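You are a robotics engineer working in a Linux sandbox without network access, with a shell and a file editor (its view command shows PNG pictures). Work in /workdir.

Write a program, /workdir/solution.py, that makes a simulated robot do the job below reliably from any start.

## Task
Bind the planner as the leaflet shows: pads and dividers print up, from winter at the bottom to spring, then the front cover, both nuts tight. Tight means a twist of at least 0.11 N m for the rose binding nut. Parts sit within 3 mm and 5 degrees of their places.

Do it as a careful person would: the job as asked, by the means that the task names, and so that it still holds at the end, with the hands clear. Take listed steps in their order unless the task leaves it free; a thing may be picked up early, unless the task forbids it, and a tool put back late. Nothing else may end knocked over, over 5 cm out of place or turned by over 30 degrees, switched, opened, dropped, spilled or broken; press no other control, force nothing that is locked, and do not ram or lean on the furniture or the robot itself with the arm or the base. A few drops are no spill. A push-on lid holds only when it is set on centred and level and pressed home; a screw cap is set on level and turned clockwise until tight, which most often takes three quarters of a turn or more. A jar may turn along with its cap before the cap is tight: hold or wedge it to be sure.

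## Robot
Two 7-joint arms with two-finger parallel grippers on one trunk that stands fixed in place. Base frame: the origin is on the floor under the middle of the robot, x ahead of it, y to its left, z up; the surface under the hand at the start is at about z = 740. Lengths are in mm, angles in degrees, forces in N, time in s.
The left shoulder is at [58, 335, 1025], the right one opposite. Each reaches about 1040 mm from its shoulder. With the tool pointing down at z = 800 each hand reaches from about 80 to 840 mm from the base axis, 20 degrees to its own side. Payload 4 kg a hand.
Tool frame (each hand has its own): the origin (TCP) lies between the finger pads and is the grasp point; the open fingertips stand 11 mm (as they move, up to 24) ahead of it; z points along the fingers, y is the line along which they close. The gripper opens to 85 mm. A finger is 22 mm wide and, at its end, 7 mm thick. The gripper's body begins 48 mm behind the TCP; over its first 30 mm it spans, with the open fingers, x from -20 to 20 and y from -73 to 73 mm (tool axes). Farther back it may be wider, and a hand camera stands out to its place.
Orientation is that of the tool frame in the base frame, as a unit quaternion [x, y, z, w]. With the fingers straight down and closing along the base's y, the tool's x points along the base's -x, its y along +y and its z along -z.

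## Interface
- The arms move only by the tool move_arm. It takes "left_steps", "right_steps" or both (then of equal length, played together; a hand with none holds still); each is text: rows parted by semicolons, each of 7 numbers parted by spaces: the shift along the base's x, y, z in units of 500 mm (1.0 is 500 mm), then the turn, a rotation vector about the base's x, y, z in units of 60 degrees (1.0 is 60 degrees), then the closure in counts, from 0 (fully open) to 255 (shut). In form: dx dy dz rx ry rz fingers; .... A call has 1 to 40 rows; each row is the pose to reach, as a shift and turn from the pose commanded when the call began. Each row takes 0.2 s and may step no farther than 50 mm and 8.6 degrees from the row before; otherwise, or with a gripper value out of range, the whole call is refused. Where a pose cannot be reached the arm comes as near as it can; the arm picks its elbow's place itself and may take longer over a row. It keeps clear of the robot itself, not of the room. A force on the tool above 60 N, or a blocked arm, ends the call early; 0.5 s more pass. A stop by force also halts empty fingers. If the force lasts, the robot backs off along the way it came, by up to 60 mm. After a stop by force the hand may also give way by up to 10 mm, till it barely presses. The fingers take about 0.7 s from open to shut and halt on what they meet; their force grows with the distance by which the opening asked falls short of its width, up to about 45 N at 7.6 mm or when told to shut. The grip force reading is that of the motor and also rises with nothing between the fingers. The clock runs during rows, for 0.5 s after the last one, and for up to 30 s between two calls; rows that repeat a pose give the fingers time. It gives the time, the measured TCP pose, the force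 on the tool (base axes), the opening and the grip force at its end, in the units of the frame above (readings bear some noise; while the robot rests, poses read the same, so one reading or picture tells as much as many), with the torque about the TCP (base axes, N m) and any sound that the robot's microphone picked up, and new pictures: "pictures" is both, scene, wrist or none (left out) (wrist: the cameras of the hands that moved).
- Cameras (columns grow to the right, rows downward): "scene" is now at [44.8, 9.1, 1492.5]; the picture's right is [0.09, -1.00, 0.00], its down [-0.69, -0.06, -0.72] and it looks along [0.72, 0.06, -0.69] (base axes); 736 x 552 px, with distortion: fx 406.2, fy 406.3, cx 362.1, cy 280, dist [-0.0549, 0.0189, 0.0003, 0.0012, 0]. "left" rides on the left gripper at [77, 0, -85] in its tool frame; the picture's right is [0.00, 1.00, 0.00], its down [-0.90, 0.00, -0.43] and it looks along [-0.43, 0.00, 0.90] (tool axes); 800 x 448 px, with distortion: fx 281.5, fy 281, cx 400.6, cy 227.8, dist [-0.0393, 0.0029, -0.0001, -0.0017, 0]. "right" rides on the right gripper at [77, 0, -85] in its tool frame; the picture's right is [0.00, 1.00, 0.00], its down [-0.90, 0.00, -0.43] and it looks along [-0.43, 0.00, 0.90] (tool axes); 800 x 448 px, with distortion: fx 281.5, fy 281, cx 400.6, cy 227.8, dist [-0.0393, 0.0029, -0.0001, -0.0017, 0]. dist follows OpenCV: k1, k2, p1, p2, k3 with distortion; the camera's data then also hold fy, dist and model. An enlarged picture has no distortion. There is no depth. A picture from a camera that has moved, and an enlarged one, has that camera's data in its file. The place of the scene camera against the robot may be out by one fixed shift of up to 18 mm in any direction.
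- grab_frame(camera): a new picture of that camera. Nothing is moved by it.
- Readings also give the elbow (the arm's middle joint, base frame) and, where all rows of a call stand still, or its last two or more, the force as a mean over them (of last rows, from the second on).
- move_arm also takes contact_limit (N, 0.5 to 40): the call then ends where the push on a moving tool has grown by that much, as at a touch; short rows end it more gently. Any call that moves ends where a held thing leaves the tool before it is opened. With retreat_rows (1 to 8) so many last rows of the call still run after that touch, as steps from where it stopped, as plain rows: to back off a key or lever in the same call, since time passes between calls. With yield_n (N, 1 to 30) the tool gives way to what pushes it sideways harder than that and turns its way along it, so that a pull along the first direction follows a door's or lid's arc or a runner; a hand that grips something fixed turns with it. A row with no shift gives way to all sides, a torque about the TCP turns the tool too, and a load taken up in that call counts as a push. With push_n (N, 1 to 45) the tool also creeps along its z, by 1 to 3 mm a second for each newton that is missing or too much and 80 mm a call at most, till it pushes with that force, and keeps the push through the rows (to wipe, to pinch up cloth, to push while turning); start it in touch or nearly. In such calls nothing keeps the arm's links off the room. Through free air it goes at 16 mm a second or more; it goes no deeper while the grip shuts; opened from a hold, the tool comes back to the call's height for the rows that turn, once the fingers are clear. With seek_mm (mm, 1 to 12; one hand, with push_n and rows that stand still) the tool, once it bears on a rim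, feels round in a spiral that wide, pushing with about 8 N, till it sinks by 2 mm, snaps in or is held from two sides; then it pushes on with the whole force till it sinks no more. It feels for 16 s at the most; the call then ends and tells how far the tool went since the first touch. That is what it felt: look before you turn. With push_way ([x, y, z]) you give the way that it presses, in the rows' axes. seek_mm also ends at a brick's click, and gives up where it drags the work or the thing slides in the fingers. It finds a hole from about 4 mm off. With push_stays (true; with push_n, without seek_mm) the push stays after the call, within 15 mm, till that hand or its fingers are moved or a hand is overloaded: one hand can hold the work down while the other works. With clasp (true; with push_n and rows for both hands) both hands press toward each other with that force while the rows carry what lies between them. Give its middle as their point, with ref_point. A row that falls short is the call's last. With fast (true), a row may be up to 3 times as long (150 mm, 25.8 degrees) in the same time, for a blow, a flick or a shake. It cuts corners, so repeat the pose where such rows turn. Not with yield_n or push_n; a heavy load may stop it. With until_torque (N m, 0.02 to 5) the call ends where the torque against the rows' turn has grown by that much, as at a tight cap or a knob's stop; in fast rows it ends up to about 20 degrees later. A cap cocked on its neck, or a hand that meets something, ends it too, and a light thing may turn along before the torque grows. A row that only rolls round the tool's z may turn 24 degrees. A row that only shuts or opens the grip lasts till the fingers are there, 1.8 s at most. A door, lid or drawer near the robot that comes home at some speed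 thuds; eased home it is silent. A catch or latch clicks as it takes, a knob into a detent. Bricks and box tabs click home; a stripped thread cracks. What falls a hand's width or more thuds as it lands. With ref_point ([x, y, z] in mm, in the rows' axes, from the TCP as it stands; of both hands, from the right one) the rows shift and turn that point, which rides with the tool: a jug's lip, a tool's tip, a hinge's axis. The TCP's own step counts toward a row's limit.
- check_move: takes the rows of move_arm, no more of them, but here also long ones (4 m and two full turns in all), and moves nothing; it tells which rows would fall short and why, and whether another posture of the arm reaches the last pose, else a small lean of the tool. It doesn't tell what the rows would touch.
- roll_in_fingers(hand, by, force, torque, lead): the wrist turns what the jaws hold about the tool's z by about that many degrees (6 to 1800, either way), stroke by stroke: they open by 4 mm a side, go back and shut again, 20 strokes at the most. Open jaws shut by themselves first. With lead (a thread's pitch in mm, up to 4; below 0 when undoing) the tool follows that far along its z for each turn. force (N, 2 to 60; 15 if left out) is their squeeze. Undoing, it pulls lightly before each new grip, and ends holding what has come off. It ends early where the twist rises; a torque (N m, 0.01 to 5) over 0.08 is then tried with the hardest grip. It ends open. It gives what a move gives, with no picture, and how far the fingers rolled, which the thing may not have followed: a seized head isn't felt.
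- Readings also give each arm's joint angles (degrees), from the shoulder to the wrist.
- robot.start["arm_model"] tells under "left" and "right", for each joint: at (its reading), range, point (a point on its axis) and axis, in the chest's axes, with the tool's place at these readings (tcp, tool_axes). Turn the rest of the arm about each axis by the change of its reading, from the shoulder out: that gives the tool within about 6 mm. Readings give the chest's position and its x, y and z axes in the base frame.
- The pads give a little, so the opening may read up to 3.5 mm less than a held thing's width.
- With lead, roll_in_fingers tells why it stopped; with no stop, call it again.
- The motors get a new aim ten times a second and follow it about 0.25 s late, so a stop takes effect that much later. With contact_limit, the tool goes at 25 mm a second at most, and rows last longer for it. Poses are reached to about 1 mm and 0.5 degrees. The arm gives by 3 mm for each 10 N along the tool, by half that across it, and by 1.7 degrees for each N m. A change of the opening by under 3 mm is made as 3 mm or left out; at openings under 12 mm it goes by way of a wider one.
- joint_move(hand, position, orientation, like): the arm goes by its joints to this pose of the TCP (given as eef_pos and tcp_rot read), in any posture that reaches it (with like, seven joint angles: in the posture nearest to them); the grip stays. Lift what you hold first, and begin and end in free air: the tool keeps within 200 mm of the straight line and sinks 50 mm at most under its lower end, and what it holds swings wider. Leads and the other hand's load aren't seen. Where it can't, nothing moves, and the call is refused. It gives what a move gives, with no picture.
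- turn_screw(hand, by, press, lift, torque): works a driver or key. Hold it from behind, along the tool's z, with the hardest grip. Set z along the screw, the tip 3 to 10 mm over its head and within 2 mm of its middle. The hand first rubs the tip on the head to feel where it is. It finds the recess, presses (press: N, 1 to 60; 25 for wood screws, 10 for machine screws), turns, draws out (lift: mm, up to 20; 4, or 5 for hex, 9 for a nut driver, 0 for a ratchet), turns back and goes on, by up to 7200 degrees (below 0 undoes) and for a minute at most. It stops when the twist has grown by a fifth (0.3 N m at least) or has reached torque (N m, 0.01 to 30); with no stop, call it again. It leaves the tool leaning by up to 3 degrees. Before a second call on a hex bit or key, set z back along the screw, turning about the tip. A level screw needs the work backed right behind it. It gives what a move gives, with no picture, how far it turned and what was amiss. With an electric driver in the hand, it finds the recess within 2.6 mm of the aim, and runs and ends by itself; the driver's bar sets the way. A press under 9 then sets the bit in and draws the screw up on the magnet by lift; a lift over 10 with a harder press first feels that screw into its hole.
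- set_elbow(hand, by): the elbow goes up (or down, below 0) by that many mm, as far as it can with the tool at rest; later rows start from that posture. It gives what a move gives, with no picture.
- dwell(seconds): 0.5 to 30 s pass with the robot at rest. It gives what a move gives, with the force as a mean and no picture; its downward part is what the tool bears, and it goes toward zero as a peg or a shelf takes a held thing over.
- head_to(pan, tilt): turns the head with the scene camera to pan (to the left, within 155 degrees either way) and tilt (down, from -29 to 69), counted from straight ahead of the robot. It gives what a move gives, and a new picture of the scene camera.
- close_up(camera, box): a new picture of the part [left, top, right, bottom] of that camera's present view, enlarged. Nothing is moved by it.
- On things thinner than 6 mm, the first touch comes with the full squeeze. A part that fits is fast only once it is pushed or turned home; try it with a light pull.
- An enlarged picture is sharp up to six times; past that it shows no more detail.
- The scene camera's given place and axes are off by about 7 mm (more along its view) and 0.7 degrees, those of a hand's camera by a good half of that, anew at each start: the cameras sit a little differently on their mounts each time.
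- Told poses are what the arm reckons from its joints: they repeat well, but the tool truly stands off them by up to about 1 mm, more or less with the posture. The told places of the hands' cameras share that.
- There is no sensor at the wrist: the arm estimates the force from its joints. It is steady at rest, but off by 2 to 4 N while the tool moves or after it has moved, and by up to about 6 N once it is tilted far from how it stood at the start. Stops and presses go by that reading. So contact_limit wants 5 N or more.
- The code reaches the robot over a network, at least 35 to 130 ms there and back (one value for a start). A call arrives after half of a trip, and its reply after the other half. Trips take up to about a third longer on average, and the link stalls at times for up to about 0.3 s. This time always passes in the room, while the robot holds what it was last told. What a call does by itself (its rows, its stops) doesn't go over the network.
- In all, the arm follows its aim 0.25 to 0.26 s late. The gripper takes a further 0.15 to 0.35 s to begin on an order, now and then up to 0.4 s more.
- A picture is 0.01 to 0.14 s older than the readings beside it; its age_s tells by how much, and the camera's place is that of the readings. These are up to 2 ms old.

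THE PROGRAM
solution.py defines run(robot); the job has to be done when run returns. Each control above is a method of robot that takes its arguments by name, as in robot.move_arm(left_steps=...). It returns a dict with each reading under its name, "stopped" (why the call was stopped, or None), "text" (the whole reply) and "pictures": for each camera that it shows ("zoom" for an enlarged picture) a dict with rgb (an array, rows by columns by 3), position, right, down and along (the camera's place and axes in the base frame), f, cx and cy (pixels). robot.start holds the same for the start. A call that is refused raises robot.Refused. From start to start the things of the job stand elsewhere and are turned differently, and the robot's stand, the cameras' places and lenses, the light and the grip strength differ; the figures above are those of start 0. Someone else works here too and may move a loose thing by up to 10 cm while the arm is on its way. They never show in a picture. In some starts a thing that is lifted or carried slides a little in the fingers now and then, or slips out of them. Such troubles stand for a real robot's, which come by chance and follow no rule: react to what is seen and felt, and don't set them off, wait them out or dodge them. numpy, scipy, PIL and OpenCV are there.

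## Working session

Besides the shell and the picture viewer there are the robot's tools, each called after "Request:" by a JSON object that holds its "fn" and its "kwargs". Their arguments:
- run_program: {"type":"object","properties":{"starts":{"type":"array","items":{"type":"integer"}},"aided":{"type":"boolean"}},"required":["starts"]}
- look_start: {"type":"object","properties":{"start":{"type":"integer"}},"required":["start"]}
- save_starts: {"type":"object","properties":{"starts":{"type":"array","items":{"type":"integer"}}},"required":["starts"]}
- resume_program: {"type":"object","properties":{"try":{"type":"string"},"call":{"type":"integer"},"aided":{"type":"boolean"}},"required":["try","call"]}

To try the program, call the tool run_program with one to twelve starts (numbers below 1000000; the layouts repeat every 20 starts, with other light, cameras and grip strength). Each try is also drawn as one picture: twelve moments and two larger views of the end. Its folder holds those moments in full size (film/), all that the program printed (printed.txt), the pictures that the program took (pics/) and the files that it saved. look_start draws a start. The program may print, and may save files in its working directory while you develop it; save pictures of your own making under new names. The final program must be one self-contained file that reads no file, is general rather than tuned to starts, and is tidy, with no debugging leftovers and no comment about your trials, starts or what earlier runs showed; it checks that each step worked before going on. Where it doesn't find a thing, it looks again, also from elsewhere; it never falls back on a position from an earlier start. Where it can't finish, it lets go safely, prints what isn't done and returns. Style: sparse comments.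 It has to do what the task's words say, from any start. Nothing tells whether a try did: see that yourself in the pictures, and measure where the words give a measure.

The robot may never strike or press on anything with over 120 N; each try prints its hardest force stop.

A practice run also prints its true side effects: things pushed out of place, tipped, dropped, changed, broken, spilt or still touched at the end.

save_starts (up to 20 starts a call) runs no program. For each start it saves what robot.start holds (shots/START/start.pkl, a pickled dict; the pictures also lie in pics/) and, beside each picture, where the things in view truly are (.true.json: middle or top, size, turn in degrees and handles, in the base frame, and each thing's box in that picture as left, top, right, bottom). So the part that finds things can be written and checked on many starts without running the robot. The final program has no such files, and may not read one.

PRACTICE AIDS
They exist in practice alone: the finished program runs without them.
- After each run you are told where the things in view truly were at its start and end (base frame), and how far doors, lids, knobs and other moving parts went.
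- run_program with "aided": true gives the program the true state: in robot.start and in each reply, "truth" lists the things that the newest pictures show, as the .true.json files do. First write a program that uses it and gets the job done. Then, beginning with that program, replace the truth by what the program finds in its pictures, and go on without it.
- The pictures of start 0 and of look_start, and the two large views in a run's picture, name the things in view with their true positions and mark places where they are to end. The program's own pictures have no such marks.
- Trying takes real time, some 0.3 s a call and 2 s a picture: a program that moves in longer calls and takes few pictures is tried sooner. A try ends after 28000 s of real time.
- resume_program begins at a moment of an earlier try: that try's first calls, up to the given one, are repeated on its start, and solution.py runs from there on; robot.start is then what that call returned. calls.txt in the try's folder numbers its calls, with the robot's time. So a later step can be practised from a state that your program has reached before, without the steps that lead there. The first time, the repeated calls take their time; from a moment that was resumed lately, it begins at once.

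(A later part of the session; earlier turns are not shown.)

```bash
cd /workdir; sed -n 420,860p dev/sol.py
```

```text
    steps = [np.median(np.gradient(view.sample(view.rgb(), grid), axis=0), 1) for view in views]
    return grid[np.argmax(np.median(np.linalg.norm(steps, axis=2), 0)), 0, 0]


def find_stray(views, sheet, low, high, ignored, solid, strictness):
    """The sheet lying or leaning any way with its middle between `low` and `high`: score, middle, axes.

    Colour on the `ignored` boxes does not count, and the sheet cannot lie inside the `solid` ones.
    """
    maps = []
    for view in views:
        colour, rgb, pale = view.likeness(sheet.colour), view.rgb(), view.paleness()
        if sheet.colour != "blue":
            colour = colour ** 0.5
        elif sheet in PADS:
            colour = np.maximum(ramp(colour, 0.6, 1), pale * ramp(rgb[..., 2] - rgb[..., :2].max(2), -0.1, 0))
        else:
            colour = ramp(rgb[..., 2] / (rgb.min(2) + 0.03), 1.6, 2.1) * (rgb[..., 2] > 1.1 * rgb[..., :2].max(2))
        for box in ignored:
            corners = box.centre + np.array(list(product((-1, 1), (-1, 1), (0, 1)))) * (box.half + 3) @ box.axes.T
            cv2.fillConvexPoly(colour, cv2.convexHull(view.project(corners).astype(np.int32)), 0)
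        white = np.maximum(pale, ramp(rgb.min(2), 0.3, 0.5) * ramp(np.ptp(rgb, axis=2), 0.2, 0.12))
        face = np.maximum(colour, 0.8 * white * (sheet not in DIVIDERS))
        maps.append(np.dstack([colour, face, rgb[..., ::2]]).astype(np.float32))
    body = plane(np.zeros(3), X, Y, 48, 24, 24).reshape(-1, 3)

    def rate(middles, turns, blurred, width):
        inner, outer, axes = outline(sheet, -width)[0], outline(sheet, 1.3 * width)[0], turns.as_matrix()
        points = middles[:, None] + np.r_[inner, outer, body] @ axes.transpose(0, 2, 1)
        marks, weights = [], []
        for view, image in zip(views, blurred):
            rim, beyond, face = np.split(view.sample(image, points), [len(inner), 2 * len(inner)], 1)
            step = ramp(np.abs(rim - beyond)[..., 2:].sum(2), 0.03, 0.25)
            marks.append(np.mean(rim[..., 0] * (0.5 + step) - beyond[..., 0], 1) * face[..., 1].mean(1) ** strictness)
            sight = middles - view.at
            facing = np.abs(np.sum(sight * axes[..., 2], 1)) / np.linalg.norm(sight, axis=1)
            weights.append(np.minimum(facing, 0.4) * view.sees(middles, 30))
        sunk = np.maximum(TABLE - 3 - points[:, :len(inner), 2], 0).mean(1)
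        sunk += np.maximum(-3 - distances(points[:, -len(body):], solid), 0).mean(1)
        outside = np.any((middles < low) | (middles > high), 1)
        return np.sum(np.multiply(marks, weights), 0) / (np.sum(weights, 0) + 0.4) - sunk / 50 - outside

    rng = np.random.default_rng(0)
    shares = rng.random((30000, 6))
    angles = np.column_stack([180 * shares[:, 3], 90 * shares[:, 4] ** 2, 90 * (shares[:, 5] > 0.7)])
    angles[::2, 1] *= -1
    turns = Rotation.from_euler("ZXZ", angles, degrees=True)
    middles = low + (high - low) * shares[:, :3] ** (1, 1, 5)
    middles[:, 2] += np.abs(turns.as_matrix()[:, 2, :2]) @ (sheet.length / 2, sheet.depth / 2)
    for keep, width, rounds in ((500, 12, 30), (150, 6, 50), (40, 3, 100), (10, 2, 150)):
        blurred = [cv2.GaussianBlur(image, (0, 0), width / 3) for image in maps]
        scores = rate(middles, turns, blurred, width)
        best = np.argsort(-scores)[:keep]
        middles, turns, scores = middles[best], turns[best], scores[best]
        for _ in range(rounds):
            steps = rng.normal(0, width, (keep, 6)) * rng.uniform(0.1, 1.2, (keep, 1))
            trials = middles + steps[:, :3], Rotation.from_rotvec(steps[:, 3:], degrees=True) * turns
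            marks = rate(*trials, blurred, width)
            better = (marks > scores)[:, None]
            middles, scores = np.where(better, trials[0], middles), np.maximum(marks, scores)
            turns = Rotation.from_quat(np.where(better, trials[1].as_quat(), turns.as_quat()))
    best = np.argmax(scores)
    return scores[best], middles[best], turns[best].as_matrix()


def find_nuts(views, floor):
    """Nut-sized rose spots resting at that height, as (score, place), the best first."""
    step = 1.5
    grid = plane(np.array([700, 0, floor + 8]), X, Y, 240, 480, step)
    scores, seen = [], []
    for view in views:
        rose = view.sample(view.likeness("rose"), grid)
        score = cv2.filter2D(rose, -1, disc(10, step)) - 1.5 * cv2.filter2D(rose, -1, disc(23, step, 17))
        seen.append(view.sees(grid, 8))
        scores.append(np.maximum(score, 0) * seen[-1])
    score = cv2.GaussianBlur(np.sum(scores, 0) / np.maximum(np.sum(seen, 0), 1), (0, 0), 1)
    spots = np.argwhere((score == cv2.dilate(score, np.ones((17, 17), np.uint8))) & (score > 0.4))
    return sorted(((score[tuple(s)], grid[tuple(s)] - 8 * Z) for s in spots), key=lambda spot: -spot[0])


def find_nut_face(view, guess, reach):
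    """Middle of a nut's round upper face near `guess`, or None."""
    step = 0.25
    rim = round(13 / step)
    grid = plane(guess, X, Y, reach + 13, reach + 13, step)
    flat = cv2.GaussianBlur(view.sample(view.rgb(), grid), (0, 0), 1.3)
    slope = np.sqrt(sum(np.sum(np.gradient(flat, axis=k) ** 2, 2) for k in (0, 1)))
    slope = np.minimum(slope / 0.02, 1).astype(np.float32)
    rose = view.sample(view.likeness("rose"), grid)
    score = cv2.filter2D(slope, -1, disc(12, step, 10)) + cv2.filter2D(rose - slope, -1, disc(8.5, step, 4.5))
    score = score[rim:-rim, rim:-rim]
    centre = grid[rim:-rim, rim:-rim][peak(score)]
    centre, radius, share = fit_rim(view, centre, X, Y, np.linspace(7.5, 13, 111), (0.1, 0.15))
    if score.max() < 0.9 or share < 0.55 or not 9 < radius < 12.5:
        return None
    return view.rescaled(centre, NUT_FACE / radius)


def shows_bore(view, middle, a, b):
    """Whether the nut's face in the plane of a and b is the one with the threaded hole."""
    grid = plane(middle, a, b, 8, 8, 0.25)
    light, r = view.sample(view.rgb(), grid).sum(2), np.linalg.norm(grid - middle, axis=2)
    return np.percentile(light[r < 3.5], 25) < 0.65 * np.median(light[(r > 5) & (r < 8)])


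def find_nut_on_edge(view, guess):
    """Middle and axis of a nut that stands on its rim near `guess`, or None."""
    step = 0.25
    grid = plane(guess, X, Y, 26, 26, step)
    rgb = view.sample(view.rgb(), grid)
    for warm in (view.sample(view.likeness("rose"), grid) > 0.3, rgb[..., 0] > 1.1 * rgb[..., 2]):
        warm = cv2.morphologyEx(warm.astype(np.uint8), cv2.MORPH_CLOSE, np.ones((7, 7)))
        for contour in cv2.findContours(warm, cv2.RETR_EXTERNAL, cv2.CHAIN_APPROX_NONE)[0]:
            (col, row), size, angle = cv2.minAreaRect(contour)
            if 10 < min(size) * step < 18 and 19 < max(size) * step < 27:
                return grid[0, 0] + step * (row * X + col * Y), heading(-angle + (90 if size[0] < size[1] else 0))
    return None


# ---------------------------------------------------------------- arms

class Arm:
    """One arm with its hand and camera. Poses are (place, axes) of the tool in the base frame."""

    def __init__(self, robot, name):
        self.robot, self.name = robot, name
        self.side = 1 if name == "left" else -1
        self.shoulder = np.array([58, 335 * self.side, 1025.0])
        self.home = np.array([590, 280 * self.side, 1010.0])
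        self.reply, self.opening = robot.start, 85.0
        self.commanded = self.at, self.axes
        self.eye = Eye()
        self.lens = View(robot.start["pictures"][name], self.eye)
        self.lens_at = self.axes.T @ (self.lens.told_at - self.at)
        self.lens_axes = self.axes.T @ self.lens.told_axes

    def read(self, key):
        return np.array(self.reply[self.name + "_" + key], float)

    @property
    def at(self):
        return self.read("eef_pos")

    @property
    def axes(self):
        return Rotation.from_quat(self.read("tcp_rot")).as_matrix()

    @property
    def width(self):
        return float(self.read("gripper_width"))

    @property
    def loaded(self):
        return self.opening == SHUT and self.width > 1

    @property
    def parked(self):
        return np.linalg.norm(self.at - self.home) < 12

    def reaches(self, at, axes):
        return 330 < np.linalg.norm(at - WRIST * axes[:, 2] - self.shoulder) < REACH

    def sticks_out(self, at, axes):
        """Whether the elbow would stand outside the shoulder with the wrist straight."""
        return self.side * (at - (WRIST + FOREARM) * axes[:, 2] - self.shoulder)[1] > 0

    def drawn_in(self, at, axes, yaw):
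        """The place, moved back against that bearing as far as the reach needs."""
        places = [at - pull * heading(yaw) for pull in range(0, 150, 10)]
        return next((p for p in places if np.linalg.norm(p - WRIST * axes[:, 2] - self.shoulder) < REACH), places[-1])

    def overreach(self, y):
        """How far that y lies in the room that the other hand needs for waiting."""
        return max(0, -self.side * y - 110)

    def facing(self, point):
        return bearing(point - self.shoulder)

    def hanging(self, at, yaw, least=0):
        """Tool axes pointing down with the camera toward `yaw`, tipped outward as far as the reach needs."""
        for lean in range(least, 45, 2):
            axes = turn(heading(self.facing(at) + 90), -lean) @ leaning(0, yaw)
            if self.reaches(at, axes):
                break
        return axes

    def steps(self, rows, at, axes):
        text = []
        for place, turned, opening in rows:
            numbers = np.r_[(place - at) / 500, turn_between(axes, turned) / 60]
            text.append(" ".join("%.6f" % v for v in numbers) + " %d" % round(255 * (1 - opening / 85)))
        return {self.name + "_steps": ";".join(text)}

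    def can_follow(self, poses):
        rows = self.path(poses, 150, 30)
        try:
            return "fall short" not in self.robot.check_move(**self.steps(rows, self.at, self.axes))["text"]
        except self.robot.Refused:
            return False

    def play(self, rows, braced=False, **options):
        """Runs rows of (place, axes, opening); gives the reason for a stop, or None.

        A hand that is braced on something fixed stands off its commanded pose, so its rows count from that.
        """
        at, axes = self.commanded if braced else (self.at, self.axes)
        for first in range(0, len(rows), 40):
            part = rows[first:first + 40]
            self.reply = self.robot.move_arm(**self.steps(part, at, axes), **options)
            at, axes, self.opening = part[-1]
            if self.reply["stopped"]:
                at, axes = self.at, self.axes
                break
        self.commanded = at, axes
        return self.reply["stopped"]

    def path(self, poses, step, swing=8.3):
        at, axes, rows = self.at, self.axes, []
        for place, turned in poses:
            spin = turn_between(axes, turned)
            count = int(np.ceil(max(np.linalg.norm(place - at) / step, np.linalg.norm(spin) / swing, 1)))
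            for share in np.arange(1, count + 1) / count:
                between = Rotation.from_rotvec(spin * share, degrees=True).as_matrix() @ axes
                rows.append((at + (place - at) * share, between, self.opening))
            at, axes = place, turned
        return rows

    def go(self, *poses, step=40, settle=0):
        """Moves through the poses in free air."""
        for route in (poses, poses[-1:]):
            rows = self.path(route, step)
            stopped = self.play(rows + rows[-1:] * settle)
            if stopped:
                break
            if np.linalg.norm(self.at - poses[-1][0]) < 5:
                return
        if stopped or np.linalg.norm(self.at - poses[-1][0]) > 12:
            raise Retry("the %s hand did not arrive (%s)" % (self.name, stopped or "out of reach"))

    def steer(self, *poses):
        """Moves through the poses in short stages, and brings the elbow back whenever it swings outward."""
        for pose in poses:
            for at, axes, _ in self.path([pose], 75, 24):
                self.tuck_elbow()
                self.go((at, axes), step=27)

    def swing_to(self, at, axes):
        """Moves level to a pose that points down; a wide change of yaw is made with the tool hanging."""
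        out = self.facing(at)
        start, end = (out + wrapped(twist(turned) - out) for turned in (self.axes, axes))
        if abs(end - start) < 45:
            return self.go((at, axes), step=30)
        stages = zip(np.linspace(self.at, at, 3), np.linspace(start, end, 3))
        self.steer(*((place, self.hanging(place, yaw)) for place, yaw in stages), (at, axes))

    def tuck_elbow(self):
        if self.side * (self.read("elbow") - self.shoulder)[1] > 15:
            self.raise_elbow()

    def shift(self, by, **options):
        self.go((self.at + by, self.axes), **options)

    def feel(self, at, axes, limit=8, step=5):
        """Moves slowly toward a pose; tells whether something stopped the hand."""
        return bool(self.play(self.path([(at, axes)], step), contact_limit=limit))

    def grip(self, opening):
        self.play([(self.at, self.axes, opening)])

    def park(self):
        """Goes to the waiting place at its own side, with the elbow up."""
        axes = leaning(0)
        for attempt in range(2):
            try:
                self.reply = self.robot.joint_move(hand=self.name, position=self.home.tolist(), like=ELBOW_UP,
                                                   orientation=Rotation.from_matrix(axes).as_quat().tolist())
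                break
            except self.robot.Refused:
                self.steer((self.home, axes))
        if not self.parked:
            raise Retry("the %s hand did not reach its waiting place" % self.name)

    def raise_elbow(self):
        with suppress(self.robot.Refused):
            self.reply = self.robot.set_elbow(hand=self.name, by=300)

    def aim(self, camera_at, axes):
        """Brings the camera to that place, with the fingers out of its way."""
        self.opening = 85.0
        self.go((camera_at - axes @ CAMERA, axes), settle=2)

    def look(self):
        return View(self.robot.grab_frame(camera=self.name)["pictures"][self.name], self.eye)

    def zoom(self, point, half_width):
        lens = self.lens
        lens.told_at, lens.told_axes = self.at + self.axes @ self.lens_at, self.axes @ self.lens_axes
        half = half_width * lens.focal[0] / ((point - lens.at) @ lens.axes[:, 2]) * lens.size / lens.size[0]
        half = np.minimum(half, lens.size / 2)
        middle = np.clip(lens.project(point), half, lens.size - half)
        box = np.r_[np.maximum(middle - half, 0), np.minimum(middle + half, lens.size)]
        return View(self.robot.close_up(camera=self.name, box=box.tolist())["pictures"]["zoom"], self.eye)


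def hand_points(opening):
    """Points on the outside of the hand and wrist, in tool axes."""
    inner = opening / 2
    layers = [(FINGERTIP, 11, inner, inner + 7), (14, 11, inner, inner + 13), (0, 11, inner, inner + 13),
              (-14, 14, inner, inner + 18), (-30, 20, 0, min(inner + 34, 70)), (-48, 20, 0, 68), (-78, 38, 0, 68)]
    layers += [(z, 45, 0, 45) for z in range(-110, -311, -40)]
    points = [(x, sign * y, z) for z, half, low, high in layers for x in np.linspace(-half, half, 5)
              for y in np.linspace(low, high, 4) for sign in (-1, 1)]
    points += [(x, y, z) for x, z in ((-60, -75), (-60, -100), (60, -72), (92, -75)) for y in (-30, 0, 30)]
    return np.array(points)


def tabs_of(sheet):
    """The middle of the tab's outer edge in the sheet's own frame, if it has a tab."""
    return [np.array([55 - 36.7 * k, -sheet.depth / 2 - TAB, 0]) for k in range(4) if DIVIDERS[k] == sheet]


def sheet_box(sheet, middle, axes):
    return Box(middle, axes, np.array([sheet.length, sheet.depth, sheet.thick]) / 2)


def face_grip(sheet, way, side):
    """The grip on the middle of an edge that points along `way`, in the sheet's own frame."""
    return -way * (np.array([sheet.length, sheet.depth, 0]) / 2 + 3), frame(way, side * Z)


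def holding(sheet_pose, tool_pose):
    """A sheet's hold: the middle of its holes and its axes in the tool frame."""
    (middle, axes), (at, tool) = sheet_pose, tool_pose
    return tool.T @ (middle + POST_AHEAD * axes[:, 1] - at), tool.T @ axes


def lies_flat(middle, axes):
    return middle[2] < TABLE + 3 and axes[2, 2] > 0.9999


def ready_to_thread(arm, sheet, hold):
    usual = holding((np.zeros(3), np.eye(3)), face_grip(sheet, Y, arm.side))
    return np.linalg.norm(hold[0] - usual[0]) < 9 and np.linalg.norm(turn_between(hold[1], usual[1])) < 5


def nut_grip(foot, lean, yaw, back=2.5):
    """Pose that takes a nut by its rim: the fingers' near corners just clear its floor, `back` behind its axis."""
    axes = leaning(lean, yaw)
    corner = foot - back * heading(yaw) + (1.5 + max(0, -2 * FINGER_HALF * axes[2, 0])) * Z
    return corner + FINGER_HALF * axes[:, 0] - FINGERTIP * axes[:, 2], axes


class Rack:
    """A rack of standing sheets, served by the arm on its side."""

    def __init__(self, arm, sheets, centre, yaw):
        self.arm, self.centre, self.yaw = arm, centre, yaw
        self.slots = sheets
        self.half_length = SLOT_PITCH * len(sheets) / 2 + 8

    def place_of(self, sheet):
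        return np.r_[self.centre[:2], SLOT_FLOOR + sheet.depth] + self.slots[sheet] * heading(self.yaw + 90)

    def sheet_axes(self):
        """The sheets stand holes down, with their print toward the jig."""
        return frame(-self.arm.side * heading(self.yaw + 90), -Z)

    def boxes(self):
        along, across, foot = heading(self.yaw), heading(self.yaw + 90), np.r_[self.centre[:2], 0]
        rails = [block(foot + s * 56 * along, self.yaw, 12, self.half_length, TABLE + 35) for s in (-1, 1)]
        ends = [block(foot + s * (self.half_length - 8) * across, self.yaw, 68, 10, TABLE + 64) for s in (-1, 1)]
        return rails + ends

    def base(self):
        return block(self.centre, self.yaw, 68, self.half_length, SLOT_FLOOR)

    def as_racked(self, axes):
        """A sheet's axes, flipped to be nearest to those it had in the rack."""
        return frame(*(axes[:, k] * np.copysign(1, axes[:, k] @ self.sheet_axes()[:, k]) for k in (2, 1)))

    def boxes_of(self, sheet):
        top = self.place_of(sheet)
        tabs = [top - sheet.depth / 2 * Z + self.sheet_axes() @ tab for tab in tabs_of(sheet)]
        return [block(top, self.yaw, sheet.length / 2, 4, top[2])] + [block(t, self.yaw, 17, 4, t[2]) for t in tabs]


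Nut = namedtuple("Nut", "foot bore")
NutGrip = namedtuple("NutGrip", "room lean yaw back")
# The closing fingers turn the sheet by `swing` about `pivot`.
Grip = namedtuple("Grip", "arm at tool opening pivot swing")


# ---------------------------------------------------------------- the job

class Job:
    def __init__(self, robot):
        self.robot = robot
        self.arms = [Arm(robot, "left"), Arm(robot, "right")]
        self.jig, self.jig_yaw, self.edge = None, 0.0, None
        self.racks, self.tips, self.loose_nuts = [], {}, []
        self.lifted, self.bound, self.capped, self.tight = {}, [], {}, []
        self.tab_pressed, self.strays, self.missed = False, {}, []
        self.rng = np.random.default_rng(0)

    @property
    def stack_top(self):
        return JIG_TOP + sum(sheet.thick for sheet in self.bound)

    @property
    def to_do(self):
        nuts = [arm.name + " nut" for arm in self.arms if arm not in self.tight]
        return [sheet.name for sheet in ORDER if sheet not in self.bound] + nuts

    def work(self):
        self.persist(self.survey)
        for count in range(3 * len(ORDER)):
            self.persist(self.bind, ORDER[len(self.bound)])
            if self.bound == ORDER:
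                break
        else:
            raise Stuck("the sheets do not stay on the posts")
        # The second nut squeezes the stack and so eases the first, which is therefore tightened once more.
        self.persist(self.fit_nut, self.arms[0], tries=12)
        for arm in self.arms[::-1]:
            self.persist(self.fit_nut, arm, tries=12)
            self.tight.append(arm)

    def persist(self, step, *args, tries=6):
        troubles = []
        while len(troubles) < tries and sum("blocked" in trouble for trouble in troubles) < 3:
            try:
                return step(*args)
            except (Retry, self.robot.Refused) as trouble:
                troubles.append(str(trouble))
                print("Trying again:", trouble)
                self.clear_hands()
        raise Stuck(troubles[-1])

    def other(self, arm):
        return self.arms[arm is self.arms[0]]
```

```bash
cd /workdir; sed -n 860,1300p dev/sol.py
```

```text
    def post(self, side):
        return self.jig + turn(Z, self.jig_yaw) @ (POST_AHEAD, side * POST_GAP / 2, POST_TOP - JIG_TOP)

    def front(self, height):
        """The place above the middle of the free table between its edge and the jig."""
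        return np.r_[self.jig[0] - 157, self.jig[1], height]

    def jig_boxes(self):
        layers = (12, 114, TABLE + 10), (70, 93, JIG_TOP), (58, 80, self.stack_top)
        return [block(self.jig, self.jig_yaw, *layer) for layer in layers]

    def tab_box(self):
        return block(self.jig - 58 * heading(self.jig_yaw), self.jig_yaw, 9, 75, self.stack_top)

    def on_stack(self, middle):
        return np.all(np.abs((middle - self.jig) @ turn(Z, self.jig_yaw))[:2] < (58, 75))

    def obstacles(self):
        """The jig, its posts, the racks and the sheets that still stand in them."""
        boxes = self.jig_boxes()
        boxes += [block(self.post(side), 0, 11, 11, max(POST_TOP, self.stack_top + NUT_HEIGHT)) for side in (-1, 1)]
        for rack in self.racks:
            boxes += sum((rack.boxes_of(sheet) for sheet in rack.slots if sheet not in self.lifted), rack.boxes())
        return boxes

    def clear_hands(self):
        """Sets down what the hands hold and parks them, the higher one first."""
        for arm in sorted(self.arms, key=lambda a: -a.at[2]):
            for step in (Arm.tuck_elbow, self.let_go, self.withdraw,
                         Arm.raise_elbow, self.let_go, self.withdraw, Arm.park):
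                try:
                    step(arm)
                except (Retry, self.robot.Refused) as trouble:
                    print("While clearing the hands:", trouble)
                if arm.parked and not arm.loaded:
                    break
            else:
                raise Stuck("the %s hand does not come clear" % arm.name)

    def let_go(self, arm):
        if not arm.loaded:
            if arm.axes[2, 2] > -0.5:
                arm.shift(-40 * arm.axes[:, 2], step=10)
            return
        if arm.width < 8:
            spot = self.front(995)
            across = arm.facing(spot) + (90 if twist(arm.axes) > arm.facing(spot) else -90)
            arm.steer((np.r_[arm.at[:2], 995], arm.axes), (spot, arm.hanging(spot, across, 20)))
        arm.feel(np.r_[arm.at[:2], TABLE + 20], arm.axes, limit=6)
        arm.grip(arm.width + 9)
        arm.shift(-45 * arm.axes[:, 2], step=10)

    def withdraw(self, arm):
        if arm.at[2] < 955:
            out = arm.facing(arm.at)
            x, y, _ = arm.at - 50 * heading(out) * (arm.at[0] > 680)
            above = arm.drawn_in(np.array([x, y + arm.side * arm.overreach(y), 960]), arm.axes, out)
            arm.go((arm.at + 25 * Z, arm.axes), (above, arm.axes))
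        arm.park()

    def make_way(self, arm):
        if not self.other(arm).parked:
            self.withdraw(self.other(arm))

    # ------------------------------------------------------------ finding things

    def overview(self, arm, y, x=610):
        arm.aim(np.array([x, y, 1120.0]), leaning(28))
        return arm.look()

    def watch_posts(self, arm):
        arm.aim(np.r_[min(self.post(0)[0] - 5, 810), self.jig[1], 1045], leaning(28))

    def survey(self):
        """Finds the jig, calibrates the hand cameras on it, and reads the racks."""
        for arm in self.arms:
            arm.park()
        views = {arm: [self.overview(arm, 150 * arm.side)] for arm in self.arms}
        for arm in self.arms:
            arm.eye.mount = np.zeros(6)
            arm.eye.balance(views[arm][0])
        found = find_jig(sum(views.values(), []))
        for arm in self.arms:
            found = found or find_jig([self.overview(arm, 300 * arm.side, 660)])
        if not found:
            raise Retry("the jig was not found")
        self.jig, self.jig_yaw = found
        for arm in self.arms:
            views[arm] += [self.overview(arm, self.jig[1] + arm.side * out, 630) for out in (260, 380)]
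        outlines, close = [views[arm][0] for arm in self.arms], {}
        for arm in self.arms:
            for swing in (-45, 45):
                yaw = arm.facing(self.jig) + swing * arm.side
                arm.aim(self.jig - 104 * heading(yaw) + 245 * Z, leaning(35, yaw))
                outlines.append(arm.zoom(self.jig, 160))
            self.watch_posts(arm)
            outlines.append(arm.zoom(self.jig, 130))
            close[arm] = arm.zoom(self.post(0), 65)
            self.withdraw(arm)
        self.jig, self.jig_yaw, misfit = calibrate(outlines, [arm.eye for arm in self.arms], *found)
        if misfit > 0.8:
            raise Retry("the views of the jig disagree")
        for arm in self.arms:
            tips = [find_tip(close[arm], self.post(side)) for side in (-1, 1)]
            if any(tip is None for tip in tips) or abs(np.linalg.norm(tips[1] - tips[0]) - POST_GAP) > 2:
                raise Retry("the posts were not found")
            self.tips[arm] = close[arm].rescaled(np.array(tips), POST_GAP / np.linalg.norm(tips[1] - tips[0]))
        self.edge = find_table_edge(sum(views.values(), []), self.jig)
        self.racks = self.read_racks(views, self.arms) or self.read_racks(views, self.arms[::-1])
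        if not self.racks:
            raise Retry("the racks were not found")

    def read_racks(self, views, arms):
        racks = []
        for arm, sheets in zip(arms, (DIVIDERS + [FRONT_COVER], PADS)):
            offsets = (np.arange(len(sheets)) - (len(sheets) - 1) / 2) * SLOT_PITCH
            near = np.array([700, self.jig[1] + 280 * arm.side])
            _, centre, yaw, each = find_slots(views[arm], dict.fromkeys(offsets, sheets), near,
                                              np.arange(-51, 52, 3), 160)
            scores = np.array([[each[offset, sheet] for offset in offsets] for sheet in sheets])
            rows, cols = linear_sum_assignment(-scores)
            if scores[rows, cols].mean() < 0.18 or scores[rows, cols].min() < 0.04:
                return None
            racks.append(Rack(arm, dict(zip(sheets, offsets[cols])), centre, yaw))
        return racks

    def refind_rack(self, rack):
        """Looks for a rack that is not where it was, by the sheets still in it."""
        arm = rack.arm
        self.withdraw(arm)
        views = [self.overview(arm, rack.centre[1] + arm.side * out, 630) for out in (-120, 0, 70)]
        slots = {offset: [sheet] for sheet, offset in rack.slots.items() if sheet not in self.bound}
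        score, centre, yaw, _ = find_slots(views, slots, rack.centre, rack.yaw + np.arange(-36, 37, 3), 130)
        if score > 0.15:
            rack.centre, rack.yaw = centre, yaw

    # ------------------------------------------------------------ sheets

    def rack_of(self, sheet):
        return next(rack for rack in self.racks if sheet in rack.slots)

    def bind(self, sheet):
        rack = self.rack_of(sheet)
        if sheet in self.bound:
            return
        if sheet not in self.lifted or self.in_slot(rack, sheet):
            self.place_sheet(sheet, rack.arm, self.pick_sheet(rack, sheet))
        else:
            self.recover_sheet(sheet)

    def place_sheet(self, sheet, arm, hold):
        self.carry_sheet(sheet, arm, hold)
        self.thread_sheet(sheet, arm, hold)
        self.bound.append(sheet)
        self.withdraw(self.other(arm))
        self.withdraw(arm)

    def in_slot(self, rack, sheet):
        arm, top = rack.arm, rack.place_of(sheet)
        arm.aim(np.r_[(top - 50 * heading(rack.yaw))[:2], 1100], leaning(28, rack.yaw))
        score, seen, _ = find_edge(arm.zoom(top, 190), sheet, top, rack.yaw)
        if score > 0.7 * self.lifted[sheet] and abs((seen - top) @ heading(rack.yaw + 90)) < 6:
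            return True
        self.withdraw(arm)
        return False

    def edge_grip(self, arm, top, yaw):
        for lean in range(25):
            axes = leaning(lean, yaw)
            if arm.reaches(top + 50 * Z - 3 * axes[:, 2], axes):
                break
        return top - 3 * axes[:, 2], axes

    def pick_sheet(self, rack, sheet):
        """Lifts the sheet from its slot; gives its holes' middle and its axes in the tool frame."""
        arm = rack.arm
        top, yaw = rack.place_of(sheet), rack.yaw
        for attempt in range(6):
            at, axes = self.edge_grip(arm, top, yaw)
            arm.opening = 85.0
            arm.go((at + 48 * Z, axes), settle=2)
            score, seen, seen_yaw = find_edge(arm.look(), sheet, top, yaw)
            if score < 0.35:
                self.refind_rack(rack)
                top, yaw = rack.place_of(sheet), rack.yaw
                continue
            steady = np.all(np.abs((seen - top) @ turn(Z, yaw))[:2] < (15, 4)) and abs(seen_yaw - yaw) < 3
            top, yaw = seen, seen_yaw
            if steady:
                break
        else:
            self.lifted[sheet] = 0.7
            raise Retry("the %s was not found in its rack" % sheet.name)
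        rack.yaw = yaw
        rack.centre = top - rack.slots[sheet] * heading(yaw + 90)
        at, axes = self.edge_grip(arm, top, yaw)
        arm.opening = AJAR
        arm.go((at + 48 * Z, axes), settle=3)
        if arm.feel(at, axes):
            raise Retry("the fingers met something above the %s" % sheet.name)
        score, seen, _ = find_edge(arm.look(), sheet, top, yaw)
        if score < 0.2 or abs((seen - top) @ heading(yaw + 90)) > 3:
            raise Retry("the %s is not between the fingers" % sheet.name)
        self.lifted[sheet] = score
        self.pinch(arm, sheet)
        hold = holding((top - sheet.depth / 2 * Z, rack.sheet_axes()), (arm.at, arm.axes))
        above = arm.drawn_in(arm.at + 138 * Z, arm.axes, yaw)
        arm.shift(36 * Z, step=12)
        self.check_hold(arm, sheet.thick, sheet.name)
        arm.go((above, arm.axes), step=30)
        self.check_hold(arm, sheet.thick, sheet.name)
        return hold

    def pinch(self, arm, sheet):
        arm.grip(SHUT)
        if not self.holds(arm, sheet.thick):
            arm.grip(AJAR)
            raise Retry("the fingers did not close on the %s" % sheet.name)

    @staticmethod
    def holds(arm, size):
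        return max(0.8, size - 3.5) < arm.width < size + 2

    def check_hold(self, arm, size, name):
        if arm.width < max(0.8, size - 3.5):
            raise Retry("the %s slipped from the fingers" % name)

    def tilt(self, sheet):
        """Axes of a sheet on its way down the posts: the near edge is high, to make room for a finger."""
        return turn(Z, self.jig_yaw) @ turn(Y, 9 if sheet.thick > 3 else 11) @ frame(Z, X)

    def sheet_pose(self, sheet, hold, holes):
        axes = self.tilt(sheet) @ hold[1].T
        return holes - axes @ hold[0], axes

    def carry_sheet(self, sheet, arm, hold):
        """Takes the sheet low over the free table, swings it level in the arm's own plane and up to the posts."""
        low = self.front(922)
        out, high = arm.facing(low), np.r_[low[:2], max(arm.at[2], low[2])]
        start, across = twist(arm.axes), out + 90 * arm.side
        stations = (high, start, 0), (low, start, 6), (low, (start + across) / 2, 12), (low, across, 14)
        arm.go(*((at, arm.hanging(at, yaw, lean)) for at, yaw, lean in stations), step=30)
        self.check_hold(arm, sheet.thick, sheet.name)
        poses = []
        for pitch, reach in ((27, 640), (54, 670), (80, 700)):
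            at = low + max(0, reach - np.linalg.norm(level(low - arm.shoulder))) * heading(out)
            poses.append((at, turn(heading(out + 90), -pitch) @ leaning(0, across)))
        final = self.sheet_pose(sheet, hold, self.post(0) + 16 * Z)
        arm.go(*poses, (final[0] + 55 * Z, final[1]), final)
        self.check_hold(arm, sheet.thick, sheet.name)

    def thread_sheet(self, sheet, arm, hold):
        """Lines the holes up with the posts under the other hand's camera, lowers the sheet and lets go."""
        watcher = self.other(arm)
        self.watch_posts(watcher)
        tips = self.tips[watcher]
        a, b = self.tilt(sheet)[:, 1], -self.tilt(sheet)[:, 0]
        face = sheet.thick / 2 * Z
        low = np.r_[tips.mean(0)[:2], max(self.stack_top + (6 if sheet.thick > 3 else 3.5), TABLE + 56)] + face
        for attempt in range(4):
            hold = self.line_up(arm, watcher, sheet, hold)
            arm.feel(*self.sheet_pose(sheet, hold, low), step=3)
            self.check_hold(arm, sheet.thick, sheet.name)
            rise = sheet_rise(watcher.zoom(self.post(0) - 20 * X, 105), sheet, low + face, a, b)
            if -6 < rise < POST_TOP - 1 - (low + face)[2] and arm.at[2] < self.sheet_pose(sheet, hold, low)[0][2] + 4:
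                break
            arm.go(self.sheet_pose(sheet, hold, np.r_[low[:2], POST_TOP + 10]), step=8, settle=1)
        else:
            raise Retry("the %s does not go onto the posts" % sheet.name)
        arm.grip(sheet.thick + 9)
        arm.shift(-45 * a, step=8)
        if not self.lies_on_stack(sheet, watcher):
            raise Retry("the %s does not lie on the stack" % sheet.name)

    def lies_on_stack(self, sheet, watcher):
        top = np.r_[self.tips[watcher].mean(0)[:2], self.stack_top + sheet.thick]
        flat = heading(self.jig_yaw), heading(self.jig_yaw + 90)
        view = watcher.zoom(self.post(0) - 20 * X, 105)
        return -5 < sheet_rise(view, sheet, top, *flat) < POST_TOP - 1 - top[2] and shows_print(view, top, *flat)

    def line_up(self, arm, watcher, sheet, hold):
        """Centres the holes just above the tips; gives the hold as measured."""
        tips = self.tips[watcher]
        goal = np.r_[tips.mean(0)[:2], POST_TOP + 4 + sheet.thick / 2]
        for attempt in range(6):
            self.check_hold(arm, sheet.thick, sheet.name)
            axes = arm.axes @ hold[1]
            a, b, face = axes[:, 1], -axes[:, 0], sheet.thick / 2 * axes[:, 2]
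            view = watcher.zoom(self.post(0) - 20 * X, 105)
            holes = find_holes(view, arm.at + arm.axes @ hold[0] + face, a, b)
            if holes is None:
                arm.shift(np.array([-6, 4 * (-1) ** attempt, 0]), settle=1)
                continue
            middle = holes.mean(0)
            if not shows_print(view, middle, a, b):
                raise Retry("the %s shows no print" % sheet.name)
            skew = bearing(holes[1] - holes[0]) - bearing(tips[1] - tips[0])
            axes = turn(axes[:, 2], skew - bearing(b) + self.jig_yaw + 90) @ axes
            hold = arm.axes.T @ (middle - face - arm.at), arm.axes.T @ axes
            centred = np.linalg.norm(level(holes - tips), axis=1).max() < 0.7 + 0.15 * attempt
            if centred and middle[2] < goal[2] + face[2] + 4:
                return hold
            arm.go(self.sheet_pose(sheet, hold, goal), step=10, settle=1)
        if holes is None:
            raise Retry("the holes of the %s were not found" % sheet.name)
        return hold

    # ------------------------------------------------------------ a sheet that has slipped from the fingers

    def recover_sheet(self, sheet):
        """Slides the sheet until it can be gripped, passes it from hand to hand as needed, and places it."""
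        last, stalls = np.zeros(3), 0
        for attempt in range(10):
            middle, axes = self.locate_sheet(sheet)
            last, stalls = middle, (stalls + 1) * (np.linalg.norm(middle - last) < 6)
            if self.has_dropped_home(sheet, middle, axes):
                return self.bound.append(sheet)
            near_tabs = clearance(plane(middle, *axes.T[:2], 75, 52, 6), [self.tab_box()]) < 6
            if self.tab_pressed and not near_tabs:
                # A load on a tab can lever the top sheet off the posts, so that one is seen to first.
                self.tab_pressed, self.strays[sheet] = False, sheet_box(sheet, middle, axes)
                return self.bound.pop()
            grip = self.plan_face_grip(sheet, middle, axes, 3 if axes[2, 2] > 0.6 and stalls < 3 else -4)
            if grip is None:
                self.tab_pressed |= near_tabs and len(self.bound) > 1
                self.drag_sheet(sheet, middle, axes, stalls)
                continue
            arm, hold = grip.arm, self.lift_sheet(sheet, middle, self.read_sheet(sheet, middle, axes), grip)
            self.tab_pressed = False
            while not ready_to_thread(arm, sheet, hold):
                arm, hold = self.hand_over(sheet, arm, hold)
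            return self.place_sheet(sheet, arm, hold)
        raise Retry("the %s could not be taken up" % sheet.name)

    def has_dropped_home(self, sheet, middle, axes):
        seat = np.r_[self.jig[:2], self.stack_top + sheet.thick / 2]
        if np.linalg.norm(middle - seat) > 4.5 or axes[2, 2] < 0.998:
            return False
        watcher = self.arms[int(self.jig[1] < 0)]
        self.watch_posts(watcher)
        home = self.lies_on_stack(sheet, watcher)
        self.withdraw(watcher)
        return home

    def locate_sheet(self, sheet):
        """Looks over the table; gives the sheet's middle and its axes, with z up and x along its long edges."""
        twins = [box for rack in self.racks for other in rack.slots for box in rack.boxes_of(other)
                 if other.colour == sheet.colour and other not in self.lifted]
        self.strays.pop(sheet, None)
        twins += self.strays.values()
        low, high = np.r_[self.edge - 30, self.jig[1] - 480, TABLE - 2], self.jig + (110, 480, 110)
        views = []
        for spots in (((45, 0), (165, 150), (65, 320)), ((130, -60), (110, 230), (150, 380))):
            for arm in self.arms:
                views += [self.overview(arm, self.jig[1] + arm.side * out, self.edge + x) for x, out in spots]
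                self.withdraw(arm)
            score, middle, axes = find_stray(views, sheet, low, high, twins, self.jig_boxes(), 2)
            if score > 0.35:
                break
        else:
            rack = self.rack_of(sheet)
            low, high = np.r_[rack.centre[:2] - (160, 200), low[2]], np.r_[rack.centre[:2] + (90, 200), high[2]]
            near = [view for view in views if abs(view.at[1] - rack.centre[1]) < 220]
            in_rack = find_stray(near, sheet, low, high, twins + self.jig_boxes(), self.jig_boxes(), 0.5)
            if in_rack[0] > score or self.on_stack(middle):
                score, middle, axes = in_rack
            if score < 0.12:
                raise Stuck("the %s is not on the table" % sheet.name)
        self.loose_nuts = [foot for score, foot in find_nuts(views, TABLE) if self.edge < foot[0] < self.jig[0]][:2]
        axes = frame(axes[:, 2] * np.sign(axes[2, 2]), axes[:, 1])
        if (middle + outline(sheet)[0] @ axes.T)[:, 2].max() < TABLE + sheet.thick + 6:
            return np.r_[middle[:2], TABLE + sheet.thick / 2], turn(Z, bearing(axes[:, 0]))
        return middle - sheet.thick / 2 * axes[2, 2] * axes[:, 2], axes

    def read_sheet(self, sheet, middle, axes):
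        """The same axes, turned so that y points to the holes and z out of the printed face.

        With its holes out of sight the sheet is taken to stand as it did in its rack; lining it up checks that.
        """
        for aside in (0, 70, -70, -400):
            spot = middle + 300 * level(axes[:, 2]) + aside * Y * (-1 if axes[1, 2] < 0 else 1)
            arm = self.arms[int(spot[1] < self.jig[1])]
            self.overview(arm, np.clip(spot[1], self.jig[1] - 380, self.jig[1] + 380), np.clip(spot[0], 540, 700))
            view = arm.zoom(middle, 190)
            self.withdraw(arm)
            up = axes[:, 2] * np.sign((view.at - middle) @ axes[:, 2])
            for a in (axes[:, 1], -axes[:, 1]):
                expected = middle + POST_AHEAD * a + sheet.thick / 2 * up
                holes, sight = find_holes(view, expected, a, np.cross(up, a)), unit(view.at - expected)
                if holes is not None and np.linalg.norm(np.cross(holes.mean(0) - expected, sight)) < 8:
                    return frame(up if shows_print(view, expected, a, np.cross(up, a)) else -up, a)
        return self.rack_of(sheet).as_racked(axes)

    def face_grips(self, sheet, middle, axes):
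        """Grips on the sheet's faces, each with a mark for how far it is from a plain one.

        A dipped hand reaches under the sheet with its lower finger, which lifts the edge as it closes.
        """
        half = np.array([sheet.length, sheet.depth, 0]) / 2
        stances = [(skew, 0, opening) for skew in (0, -22, 22, -45, 45) for opening in (LOOSE, 18)]
        stances += [(0, dip, 16) for dip in (7, 11, 15) if axes[2, 2] > 0.9]
        edges, depths = list(zip(*outline(sheet, count=5))), (0, 7)
        if axes[2, 2] < 0.6:
            racked = axes.T @ self.rack_of(sheet).as_racked(axes)
            edges, depths = edges + [(racked @ tab, -racked[:, 1]) for tab in tabs_of(sheet)], (0, 7, 11)
        for (edge, normal), (skew, dip, opening), side, shallow in product(edges, stances, (-1, 1), depths):
            way = turn(Z, skew) @ -normal
            point = edge + (3 + shallow * (1 - dip / 30) - abs(skew) / 9) * normal
            if (np.abs(point + 14 * way) - half) @ np.abs(np.cross(Z, normal)) > -7:
                continue
            span = 2 * abs(normal @ half)
            pivot, swing = middle + axes @ (edge - span * normal), turn(axes @ np.cross(Z, way), dip)
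            at, tool = pivot + swing @ (middle + axes @ point - pivot), swing @ axes @ frame(way, side * Z)
            opening += 2 * (span + TAB * (sheet in DIVIDERS)) * np.sin(np.radians(dip))
            for arm in self.arms if opening < 84 and tool[2, 2] < 0.3 else ():
                odd = np.linalg.norm(np.cross(point, way)) / 12 + shallow / 2 + dip / 10 + (side != arm.side)
                yield Grip(arm, at, tool, opening, pivot, swing), odd

    def plan_face_grip(self, sheet, middle, axes, least_room):
        """The best grip on the sheet's faces that has room and is in reach, or None."""
        table = Box(np.r_[self.edge + 500, 0, TABLE - 100], np.eye(3), np.array([500, 2000, 100]))
        boxes, options = self.obstacles() + [self.tab_box(), table, sheet_box(sheet, middle, axes)], []
        for grip, odd in self.face_grips(sheet, middle, axes):
            arm, at, tool = grip[:3]
            wrist = at - WRIST * tool[:, 2]
            across = abs(wrapped(bearing(tool[:, 2]) - arm.facing(at))) * np.linalg.norm(tool[:2, 2])
            roll, outward = abs(wrapped(twist(tool) - arm.facing(at))), arm.side * arm.facing(wrist)
            if across > 60 or roll > 140 or outward > 14 or abs(wrist[1] - self.jig[1]) > 430:
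                continue
            approach = at + np.array([0 * Z, -20 * tool[:, 2], -45 * tool[:, 2], 50 * Z - 45 * tool[:, 2]])
            closing = np.array([hand_points(grip.opening * share) for share in (1, 0.7, 0.4, 0.1)]) @ tool.T
            room = min(clearance(approach[:, None] + closing[0], boxes), clearance(at + closing, boxes[:-1]))
            if room > least_room and arm.reaches(at, tool):
                cramped = max(0, 340 - np.linalg.norm(level(wrist))) + 4 * max(0, outward + 5)
                odd += 6 * sum(np.linalg.norm(at - tried) < 20 for tried in self.missed)
                options.append((min(room, 9) - odd - cramped / 12 - across / 30 - roll / 90, grip))
        for _, grip in sorted(options, key=lambda option: -option[0])[:40]:
            if grip.arm.can_follow(self.way_to_grip(sheet, middle, axes, grip) + [(grip.at, grip.tool)]):
                return grip
        return None
```

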